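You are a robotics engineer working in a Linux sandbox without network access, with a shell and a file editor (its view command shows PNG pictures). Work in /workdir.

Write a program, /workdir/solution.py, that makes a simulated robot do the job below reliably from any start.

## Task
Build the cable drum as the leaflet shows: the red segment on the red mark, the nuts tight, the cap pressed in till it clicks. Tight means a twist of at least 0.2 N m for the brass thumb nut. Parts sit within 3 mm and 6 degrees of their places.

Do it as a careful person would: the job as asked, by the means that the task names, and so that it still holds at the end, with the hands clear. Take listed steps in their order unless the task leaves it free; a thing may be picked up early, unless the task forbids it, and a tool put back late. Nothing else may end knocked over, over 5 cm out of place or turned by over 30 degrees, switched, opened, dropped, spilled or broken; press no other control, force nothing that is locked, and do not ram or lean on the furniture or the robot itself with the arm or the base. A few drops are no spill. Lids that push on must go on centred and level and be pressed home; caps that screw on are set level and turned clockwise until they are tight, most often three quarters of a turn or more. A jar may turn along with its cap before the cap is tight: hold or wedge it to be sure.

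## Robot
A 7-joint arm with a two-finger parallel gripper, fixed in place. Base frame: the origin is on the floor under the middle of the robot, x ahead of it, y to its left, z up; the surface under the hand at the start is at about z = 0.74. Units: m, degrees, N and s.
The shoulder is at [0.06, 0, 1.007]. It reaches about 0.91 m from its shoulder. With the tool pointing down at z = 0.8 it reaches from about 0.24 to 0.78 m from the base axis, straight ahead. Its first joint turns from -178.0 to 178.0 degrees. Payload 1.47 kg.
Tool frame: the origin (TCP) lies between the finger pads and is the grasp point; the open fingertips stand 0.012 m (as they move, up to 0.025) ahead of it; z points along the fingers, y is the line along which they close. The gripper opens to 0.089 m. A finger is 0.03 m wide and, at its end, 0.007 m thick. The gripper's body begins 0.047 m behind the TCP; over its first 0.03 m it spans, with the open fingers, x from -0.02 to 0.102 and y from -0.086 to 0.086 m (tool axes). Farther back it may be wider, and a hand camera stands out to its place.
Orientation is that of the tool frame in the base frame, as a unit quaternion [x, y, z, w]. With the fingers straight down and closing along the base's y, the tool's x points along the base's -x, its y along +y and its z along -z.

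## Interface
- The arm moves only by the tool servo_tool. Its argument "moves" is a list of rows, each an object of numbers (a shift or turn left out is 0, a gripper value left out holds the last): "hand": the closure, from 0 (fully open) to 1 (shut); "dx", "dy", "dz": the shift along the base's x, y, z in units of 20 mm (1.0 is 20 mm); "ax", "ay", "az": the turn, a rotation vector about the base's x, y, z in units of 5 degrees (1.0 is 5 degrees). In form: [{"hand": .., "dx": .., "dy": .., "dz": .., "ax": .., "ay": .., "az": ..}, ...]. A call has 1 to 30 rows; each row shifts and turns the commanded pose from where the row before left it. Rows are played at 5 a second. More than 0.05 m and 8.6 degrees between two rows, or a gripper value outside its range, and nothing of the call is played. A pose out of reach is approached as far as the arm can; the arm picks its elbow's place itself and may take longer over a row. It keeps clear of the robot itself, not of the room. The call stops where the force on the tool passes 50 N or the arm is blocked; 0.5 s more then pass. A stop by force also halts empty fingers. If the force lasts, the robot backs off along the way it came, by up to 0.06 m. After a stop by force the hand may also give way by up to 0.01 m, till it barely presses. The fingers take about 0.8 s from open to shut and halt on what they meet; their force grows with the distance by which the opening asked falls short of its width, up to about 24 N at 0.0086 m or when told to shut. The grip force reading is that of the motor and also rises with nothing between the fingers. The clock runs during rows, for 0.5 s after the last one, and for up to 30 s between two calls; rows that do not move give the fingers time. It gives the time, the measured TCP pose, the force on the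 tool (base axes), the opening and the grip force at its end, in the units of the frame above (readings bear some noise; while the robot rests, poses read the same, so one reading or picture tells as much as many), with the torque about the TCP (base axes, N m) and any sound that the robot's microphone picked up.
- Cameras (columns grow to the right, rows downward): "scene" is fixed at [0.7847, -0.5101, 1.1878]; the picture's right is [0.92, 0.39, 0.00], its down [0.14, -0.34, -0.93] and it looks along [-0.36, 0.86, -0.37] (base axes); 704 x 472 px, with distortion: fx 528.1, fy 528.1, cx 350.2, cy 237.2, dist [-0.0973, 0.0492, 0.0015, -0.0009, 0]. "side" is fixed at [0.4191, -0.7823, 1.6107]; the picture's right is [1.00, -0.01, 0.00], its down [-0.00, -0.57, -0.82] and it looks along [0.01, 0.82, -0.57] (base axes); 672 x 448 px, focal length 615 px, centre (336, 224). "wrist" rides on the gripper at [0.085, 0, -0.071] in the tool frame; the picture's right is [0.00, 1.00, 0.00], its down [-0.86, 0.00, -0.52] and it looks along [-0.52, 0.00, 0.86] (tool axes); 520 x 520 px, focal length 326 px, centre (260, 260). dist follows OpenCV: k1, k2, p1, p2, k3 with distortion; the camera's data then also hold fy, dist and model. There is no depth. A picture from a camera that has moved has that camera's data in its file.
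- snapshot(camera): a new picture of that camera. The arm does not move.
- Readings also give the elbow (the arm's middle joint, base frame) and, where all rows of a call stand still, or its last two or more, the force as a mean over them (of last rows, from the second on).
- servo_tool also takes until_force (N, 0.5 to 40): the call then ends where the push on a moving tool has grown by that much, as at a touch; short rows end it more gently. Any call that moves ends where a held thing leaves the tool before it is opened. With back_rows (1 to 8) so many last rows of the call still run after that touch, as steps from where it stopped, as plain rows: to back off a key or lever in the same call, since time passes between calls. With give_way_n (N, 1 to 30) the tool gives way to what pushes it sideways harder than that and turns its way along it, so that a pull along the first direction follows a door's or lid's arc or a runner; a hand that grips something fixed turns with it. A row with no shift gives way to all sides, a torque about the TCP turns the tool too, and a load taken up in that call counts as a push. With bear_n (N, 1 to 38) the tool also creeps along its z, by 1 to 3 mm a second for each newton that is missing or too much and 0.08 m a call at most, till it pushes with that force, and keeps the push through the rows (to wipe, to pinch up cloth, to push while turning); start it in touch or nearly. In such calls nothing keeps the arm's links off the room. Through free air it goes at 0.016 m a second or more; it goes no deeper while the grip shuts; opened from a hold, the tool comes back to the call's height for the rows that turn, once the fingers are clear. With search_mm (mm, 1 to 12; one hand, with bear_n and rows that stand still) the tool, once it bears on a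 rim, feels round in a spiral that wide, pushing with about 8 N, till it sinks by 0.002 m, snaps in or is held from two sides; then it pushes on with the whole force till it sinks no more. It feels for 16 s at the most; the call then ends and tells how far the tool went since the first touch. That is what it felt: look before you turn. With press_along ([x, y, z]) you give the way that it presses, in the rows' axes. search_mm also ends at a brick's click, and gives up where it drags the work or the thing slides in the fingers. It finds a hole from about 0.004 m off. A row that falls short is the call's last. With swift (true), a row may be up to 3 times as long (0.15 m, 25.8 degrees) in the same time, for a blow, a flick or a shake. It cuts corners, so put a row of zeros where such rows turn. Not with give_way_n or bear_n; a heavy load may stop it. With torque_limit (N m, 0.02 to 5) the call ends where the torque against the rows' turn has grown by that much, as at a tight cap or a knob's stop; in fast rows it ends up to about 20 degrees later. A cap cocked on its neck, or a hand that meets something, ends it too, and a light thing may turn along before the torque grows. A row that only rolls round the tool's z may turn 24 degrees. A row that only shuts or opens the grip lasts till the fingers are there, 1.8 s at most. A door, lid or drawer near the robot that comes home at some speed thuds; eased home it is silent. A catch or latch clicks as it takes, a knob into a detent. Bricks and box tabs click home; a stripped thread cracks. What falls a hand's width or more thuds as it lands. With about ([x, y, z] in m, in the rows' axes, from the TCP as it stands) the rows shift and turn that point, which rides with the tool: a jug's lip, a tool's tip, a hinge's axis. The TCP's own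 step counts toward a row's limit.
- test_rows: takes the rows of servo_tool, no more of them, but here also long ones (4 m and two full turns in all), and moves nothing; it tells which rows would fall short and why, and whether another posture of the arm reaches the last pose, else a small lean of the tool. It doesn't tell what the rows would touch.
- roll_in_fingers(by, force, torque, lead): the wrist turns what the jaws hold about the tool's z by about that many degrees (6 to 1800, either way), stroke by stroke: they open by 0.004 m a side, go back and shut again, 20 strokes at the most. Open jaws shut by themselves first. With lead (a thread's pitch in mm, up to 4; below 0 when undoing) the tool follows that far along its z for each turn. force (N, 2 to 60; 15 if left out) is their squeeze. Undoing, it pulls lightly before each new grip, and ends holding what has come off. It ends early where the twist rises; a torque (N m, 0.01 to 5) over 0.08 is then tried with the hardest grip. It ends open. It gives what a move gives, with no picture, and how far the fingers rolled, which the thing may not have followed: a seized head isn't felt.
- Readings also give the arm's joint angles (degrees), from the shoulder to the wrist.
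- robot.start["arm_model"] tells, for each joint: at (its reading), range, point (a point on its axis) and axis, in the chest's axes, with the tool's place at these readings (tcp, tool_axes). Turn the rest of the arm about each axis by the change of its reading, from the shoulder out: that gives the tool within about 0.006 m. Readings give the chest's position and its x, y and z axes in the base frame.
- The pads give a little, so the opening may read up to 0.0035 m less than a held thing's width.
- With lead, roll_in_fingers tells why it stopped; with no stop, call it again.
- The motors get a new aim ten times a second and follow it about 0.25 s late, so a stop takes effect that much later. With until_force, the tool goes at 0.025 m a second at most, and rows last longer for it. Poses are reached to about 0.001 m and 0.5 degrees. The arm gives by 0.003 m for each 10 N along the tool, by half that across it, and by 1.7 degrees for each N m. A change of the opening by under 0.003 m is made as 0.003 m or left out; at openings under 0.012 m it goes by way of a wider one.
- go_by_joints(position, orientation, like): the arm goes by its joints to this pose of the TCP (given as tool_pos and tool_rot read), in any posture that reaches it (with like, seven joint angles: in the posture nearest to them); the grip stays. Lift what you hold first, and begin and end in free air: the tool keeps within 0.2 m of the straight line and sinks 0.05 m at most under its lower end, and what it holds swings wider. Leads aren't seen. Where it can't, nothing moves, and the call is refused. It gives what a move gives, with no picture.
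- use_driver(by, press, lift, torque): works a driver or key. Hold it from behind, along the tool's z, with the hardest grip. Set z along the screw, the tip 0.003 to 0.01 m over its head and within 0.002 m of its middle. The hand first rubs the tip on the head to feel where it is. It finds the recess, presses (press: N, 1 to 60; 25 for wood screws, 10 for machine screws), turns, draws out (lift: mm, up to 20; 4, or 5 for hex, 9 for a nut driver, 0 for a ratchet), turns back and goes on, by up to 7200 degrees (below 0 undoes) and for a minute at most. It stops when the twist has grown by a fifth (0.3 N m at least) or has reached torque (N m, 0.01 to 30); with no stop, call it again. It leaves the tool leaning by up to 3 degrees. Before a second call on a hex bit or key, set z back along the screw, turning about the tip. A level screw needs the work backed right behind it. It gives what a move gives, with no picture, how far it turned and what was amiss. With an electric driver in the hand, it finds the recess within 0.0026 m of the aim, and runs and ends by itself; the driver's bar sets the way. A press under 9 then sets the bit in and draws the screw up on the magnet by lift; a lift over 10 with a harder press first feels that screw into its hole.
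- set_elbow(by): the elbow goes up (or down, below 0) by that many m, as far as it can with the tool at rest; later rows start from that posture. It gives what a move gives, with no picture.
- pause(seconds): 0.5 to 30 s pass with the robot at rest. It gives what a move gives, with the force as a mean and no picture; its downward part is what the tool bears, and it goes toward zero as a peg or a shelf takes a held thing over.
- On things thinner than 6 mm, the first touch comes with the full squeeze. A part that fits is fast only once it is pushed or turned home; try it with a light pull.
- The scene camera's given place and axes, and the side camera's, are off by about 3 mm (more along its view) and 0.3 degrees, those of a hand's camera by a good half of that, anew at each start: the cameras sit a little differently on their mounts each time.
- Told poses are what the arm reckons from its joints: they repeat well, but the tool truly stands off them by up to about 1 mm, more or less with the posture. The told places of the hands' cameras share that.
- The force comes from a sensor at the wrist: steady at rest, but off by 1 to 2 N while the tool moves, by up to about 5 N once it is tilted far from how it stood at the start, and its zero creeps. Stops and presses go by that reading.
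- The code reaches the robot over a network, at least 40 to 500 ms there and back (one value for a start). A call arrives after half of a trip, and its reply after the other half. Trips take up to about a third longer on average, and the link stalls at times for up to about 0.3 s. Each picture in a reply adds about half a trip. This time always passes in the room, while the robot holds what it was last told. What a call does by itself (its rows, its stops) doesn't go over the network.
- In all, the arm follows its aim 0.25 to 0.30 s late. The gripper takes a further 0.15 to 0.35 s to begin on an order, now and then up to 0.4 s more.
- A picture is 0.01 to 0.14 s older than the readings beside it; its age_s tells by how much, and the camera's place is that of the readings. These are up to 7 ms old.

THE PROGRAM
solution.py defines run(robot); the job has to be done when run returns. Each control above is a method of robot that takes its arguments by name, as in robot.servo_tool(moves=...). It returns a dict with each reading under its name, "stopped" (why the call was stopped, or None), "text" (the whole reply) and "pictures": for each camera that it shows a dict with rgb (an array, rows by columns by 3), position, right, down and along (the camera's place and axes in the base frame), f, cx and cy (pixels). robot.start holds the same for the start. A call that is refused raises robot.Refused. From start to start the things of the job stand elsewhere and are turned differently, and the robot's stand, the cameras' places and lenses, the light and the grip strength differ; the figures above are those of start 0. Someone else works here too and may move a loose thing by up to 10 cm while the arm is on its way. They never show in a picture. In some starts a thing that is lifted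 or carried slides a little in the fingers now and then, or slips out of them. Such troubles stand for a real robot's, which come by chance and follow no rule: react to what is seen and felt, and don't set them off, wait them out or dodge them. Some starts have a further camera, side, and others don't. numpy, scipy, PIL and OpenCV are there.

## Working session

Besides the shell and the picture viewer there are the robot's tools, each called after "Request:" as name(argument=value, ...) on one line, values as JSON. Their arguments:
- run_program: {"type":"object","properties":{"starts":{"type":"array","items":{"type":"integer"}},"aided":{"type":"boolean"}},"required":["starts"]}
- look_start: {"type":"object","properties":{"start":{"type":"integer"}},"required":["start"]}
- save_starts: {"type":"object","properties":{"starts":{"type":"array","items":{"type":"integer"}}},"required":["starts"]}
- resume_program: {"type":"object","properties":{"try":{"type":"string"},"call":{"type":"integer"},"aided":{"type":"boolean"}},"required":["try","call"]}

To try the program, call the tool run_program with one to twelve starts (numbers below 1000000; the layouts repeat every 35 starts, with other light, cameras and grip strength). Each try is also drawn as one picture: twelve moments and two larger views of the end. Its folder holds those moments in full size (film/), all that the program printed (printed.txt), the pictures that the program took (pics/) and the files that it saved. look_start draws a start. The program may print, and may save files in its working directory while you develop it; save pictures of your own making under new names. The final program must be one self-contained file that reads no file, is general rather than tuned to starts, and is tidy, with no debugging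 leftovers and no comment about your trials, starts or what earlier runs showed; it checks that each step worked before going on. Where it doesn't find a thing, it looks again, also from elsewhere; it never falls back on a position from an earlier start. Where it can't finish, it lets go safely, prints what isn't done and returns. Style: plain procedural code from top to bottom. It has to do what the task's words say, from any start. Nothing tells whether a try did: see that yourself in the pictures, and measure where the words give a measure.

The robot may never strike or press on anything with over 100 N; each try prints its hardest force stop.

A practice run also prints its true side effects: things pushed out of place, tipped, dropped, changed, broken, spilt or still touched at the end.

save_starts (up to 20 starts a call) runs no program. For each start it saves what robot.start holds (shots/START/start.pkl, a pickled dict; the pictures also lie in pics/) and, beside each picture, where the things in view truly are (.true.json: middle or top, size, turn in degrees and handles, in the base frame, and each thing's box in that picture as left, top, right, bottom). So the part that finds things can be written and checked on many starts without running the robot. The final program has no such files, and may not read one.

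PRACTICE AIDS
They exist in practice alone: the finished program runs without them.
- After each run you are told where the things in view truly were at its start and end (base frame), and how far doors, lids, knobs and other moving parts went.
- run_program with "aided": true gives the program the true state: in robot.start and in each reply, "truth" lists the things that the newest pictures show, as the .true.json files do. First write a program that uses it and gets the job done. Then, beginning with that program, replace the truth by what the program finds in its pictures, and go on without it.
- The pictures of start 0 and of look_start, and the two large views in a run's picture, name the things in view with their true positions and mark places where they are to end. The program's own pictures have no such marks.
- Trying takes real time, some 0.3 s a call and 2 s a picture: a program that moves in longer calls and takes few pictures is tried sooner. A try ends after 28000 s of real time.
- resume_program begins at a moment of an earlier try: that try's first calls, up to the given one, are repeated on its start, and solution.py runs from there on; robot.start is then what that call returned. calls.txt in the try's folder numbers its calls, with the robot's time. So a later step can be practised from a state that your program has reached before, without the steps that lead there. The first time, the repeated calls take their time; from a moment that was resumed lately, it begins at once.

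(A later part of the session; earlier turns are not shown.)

View /workdir/view/ends.png

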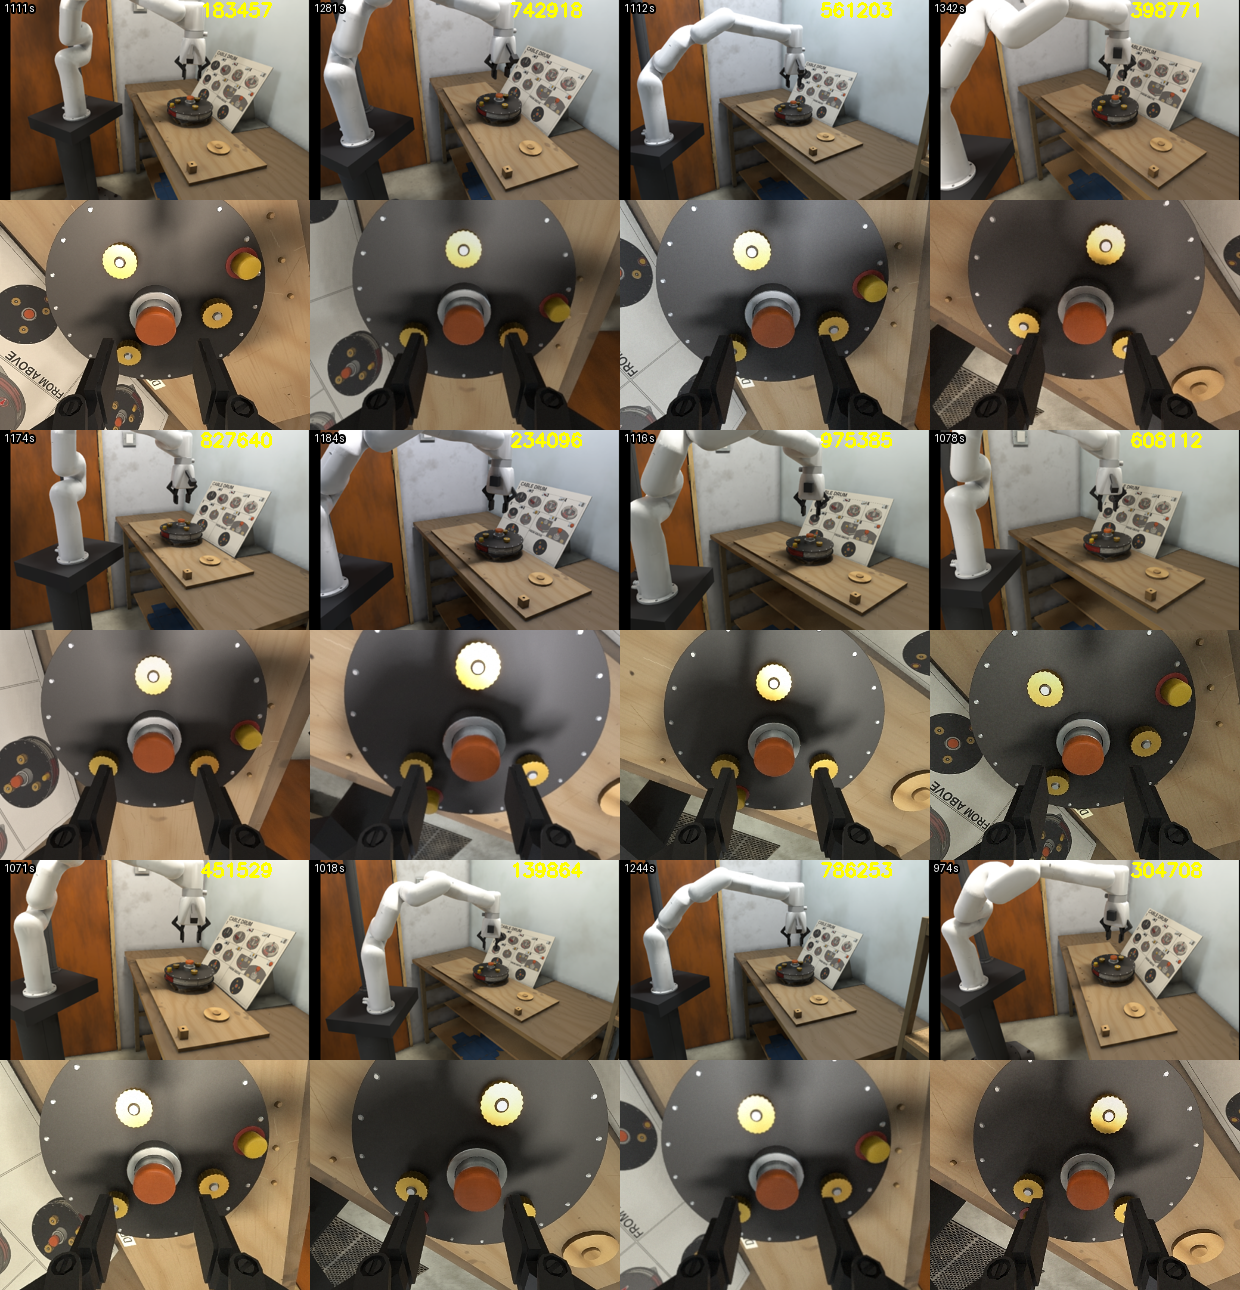

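View /workdir/view/sleeve.png

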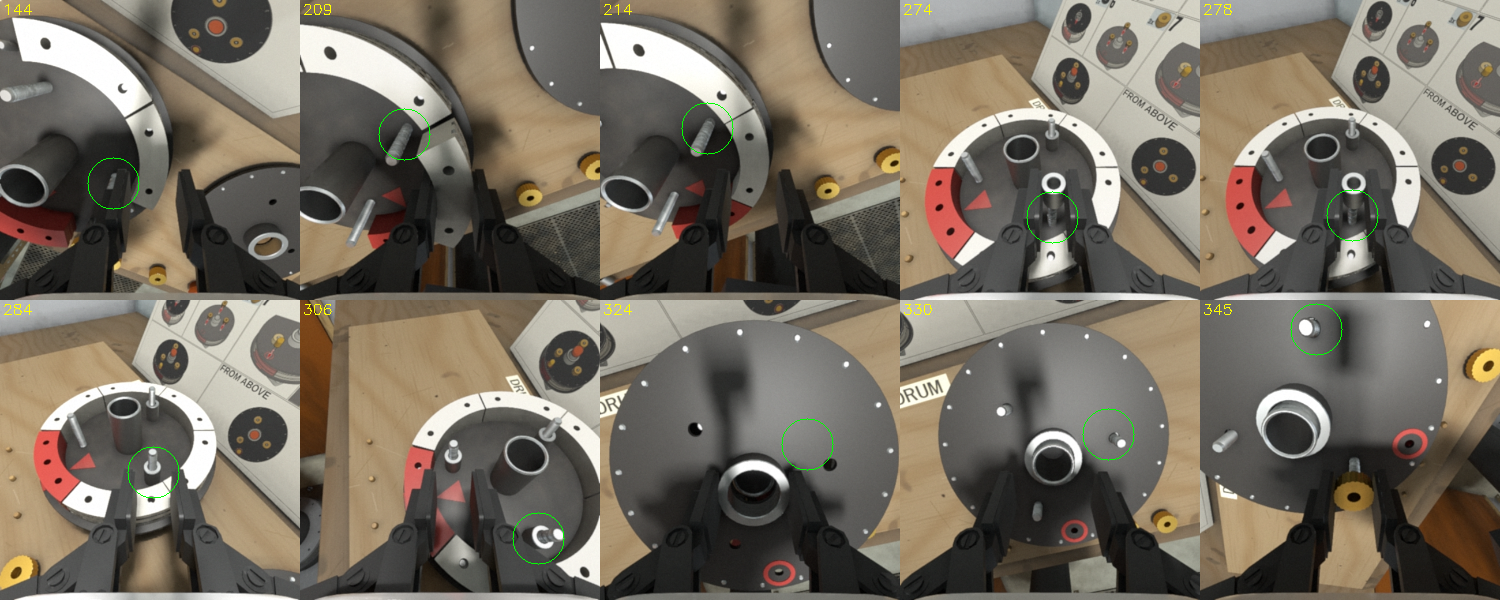

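```bash
cd /workdir && cmp solution.py final_050.py.txt && echo same && python3 -m py_compile solution.py && wc -l solution.py && grep -nE "truth|open\(|pickle|imwrite|np\.save|np\.load|\.json" solution.py; grep -nE "^(import|from) " solution.py; ls -dt */ | head
```

```text
same
2051 solution.py
601:def in_the_open(job, tool):
609:    high, clear, above = raised(job, tool_pose(job), 0.3), in_the_open(job, tool_pose(job)), in_the_open(job, goal)
8:import functools
9:import itertools
11:import cv2
12:import numpy as np
13:from numpy.linalg import norm
14:from scipy import ndimage
15:from scipy.spatial.transform import Rotation
__pycache__/
view/
runs/
src_050/
dev/
src/
src_046/
src_041/
src_039/
src_035/
```

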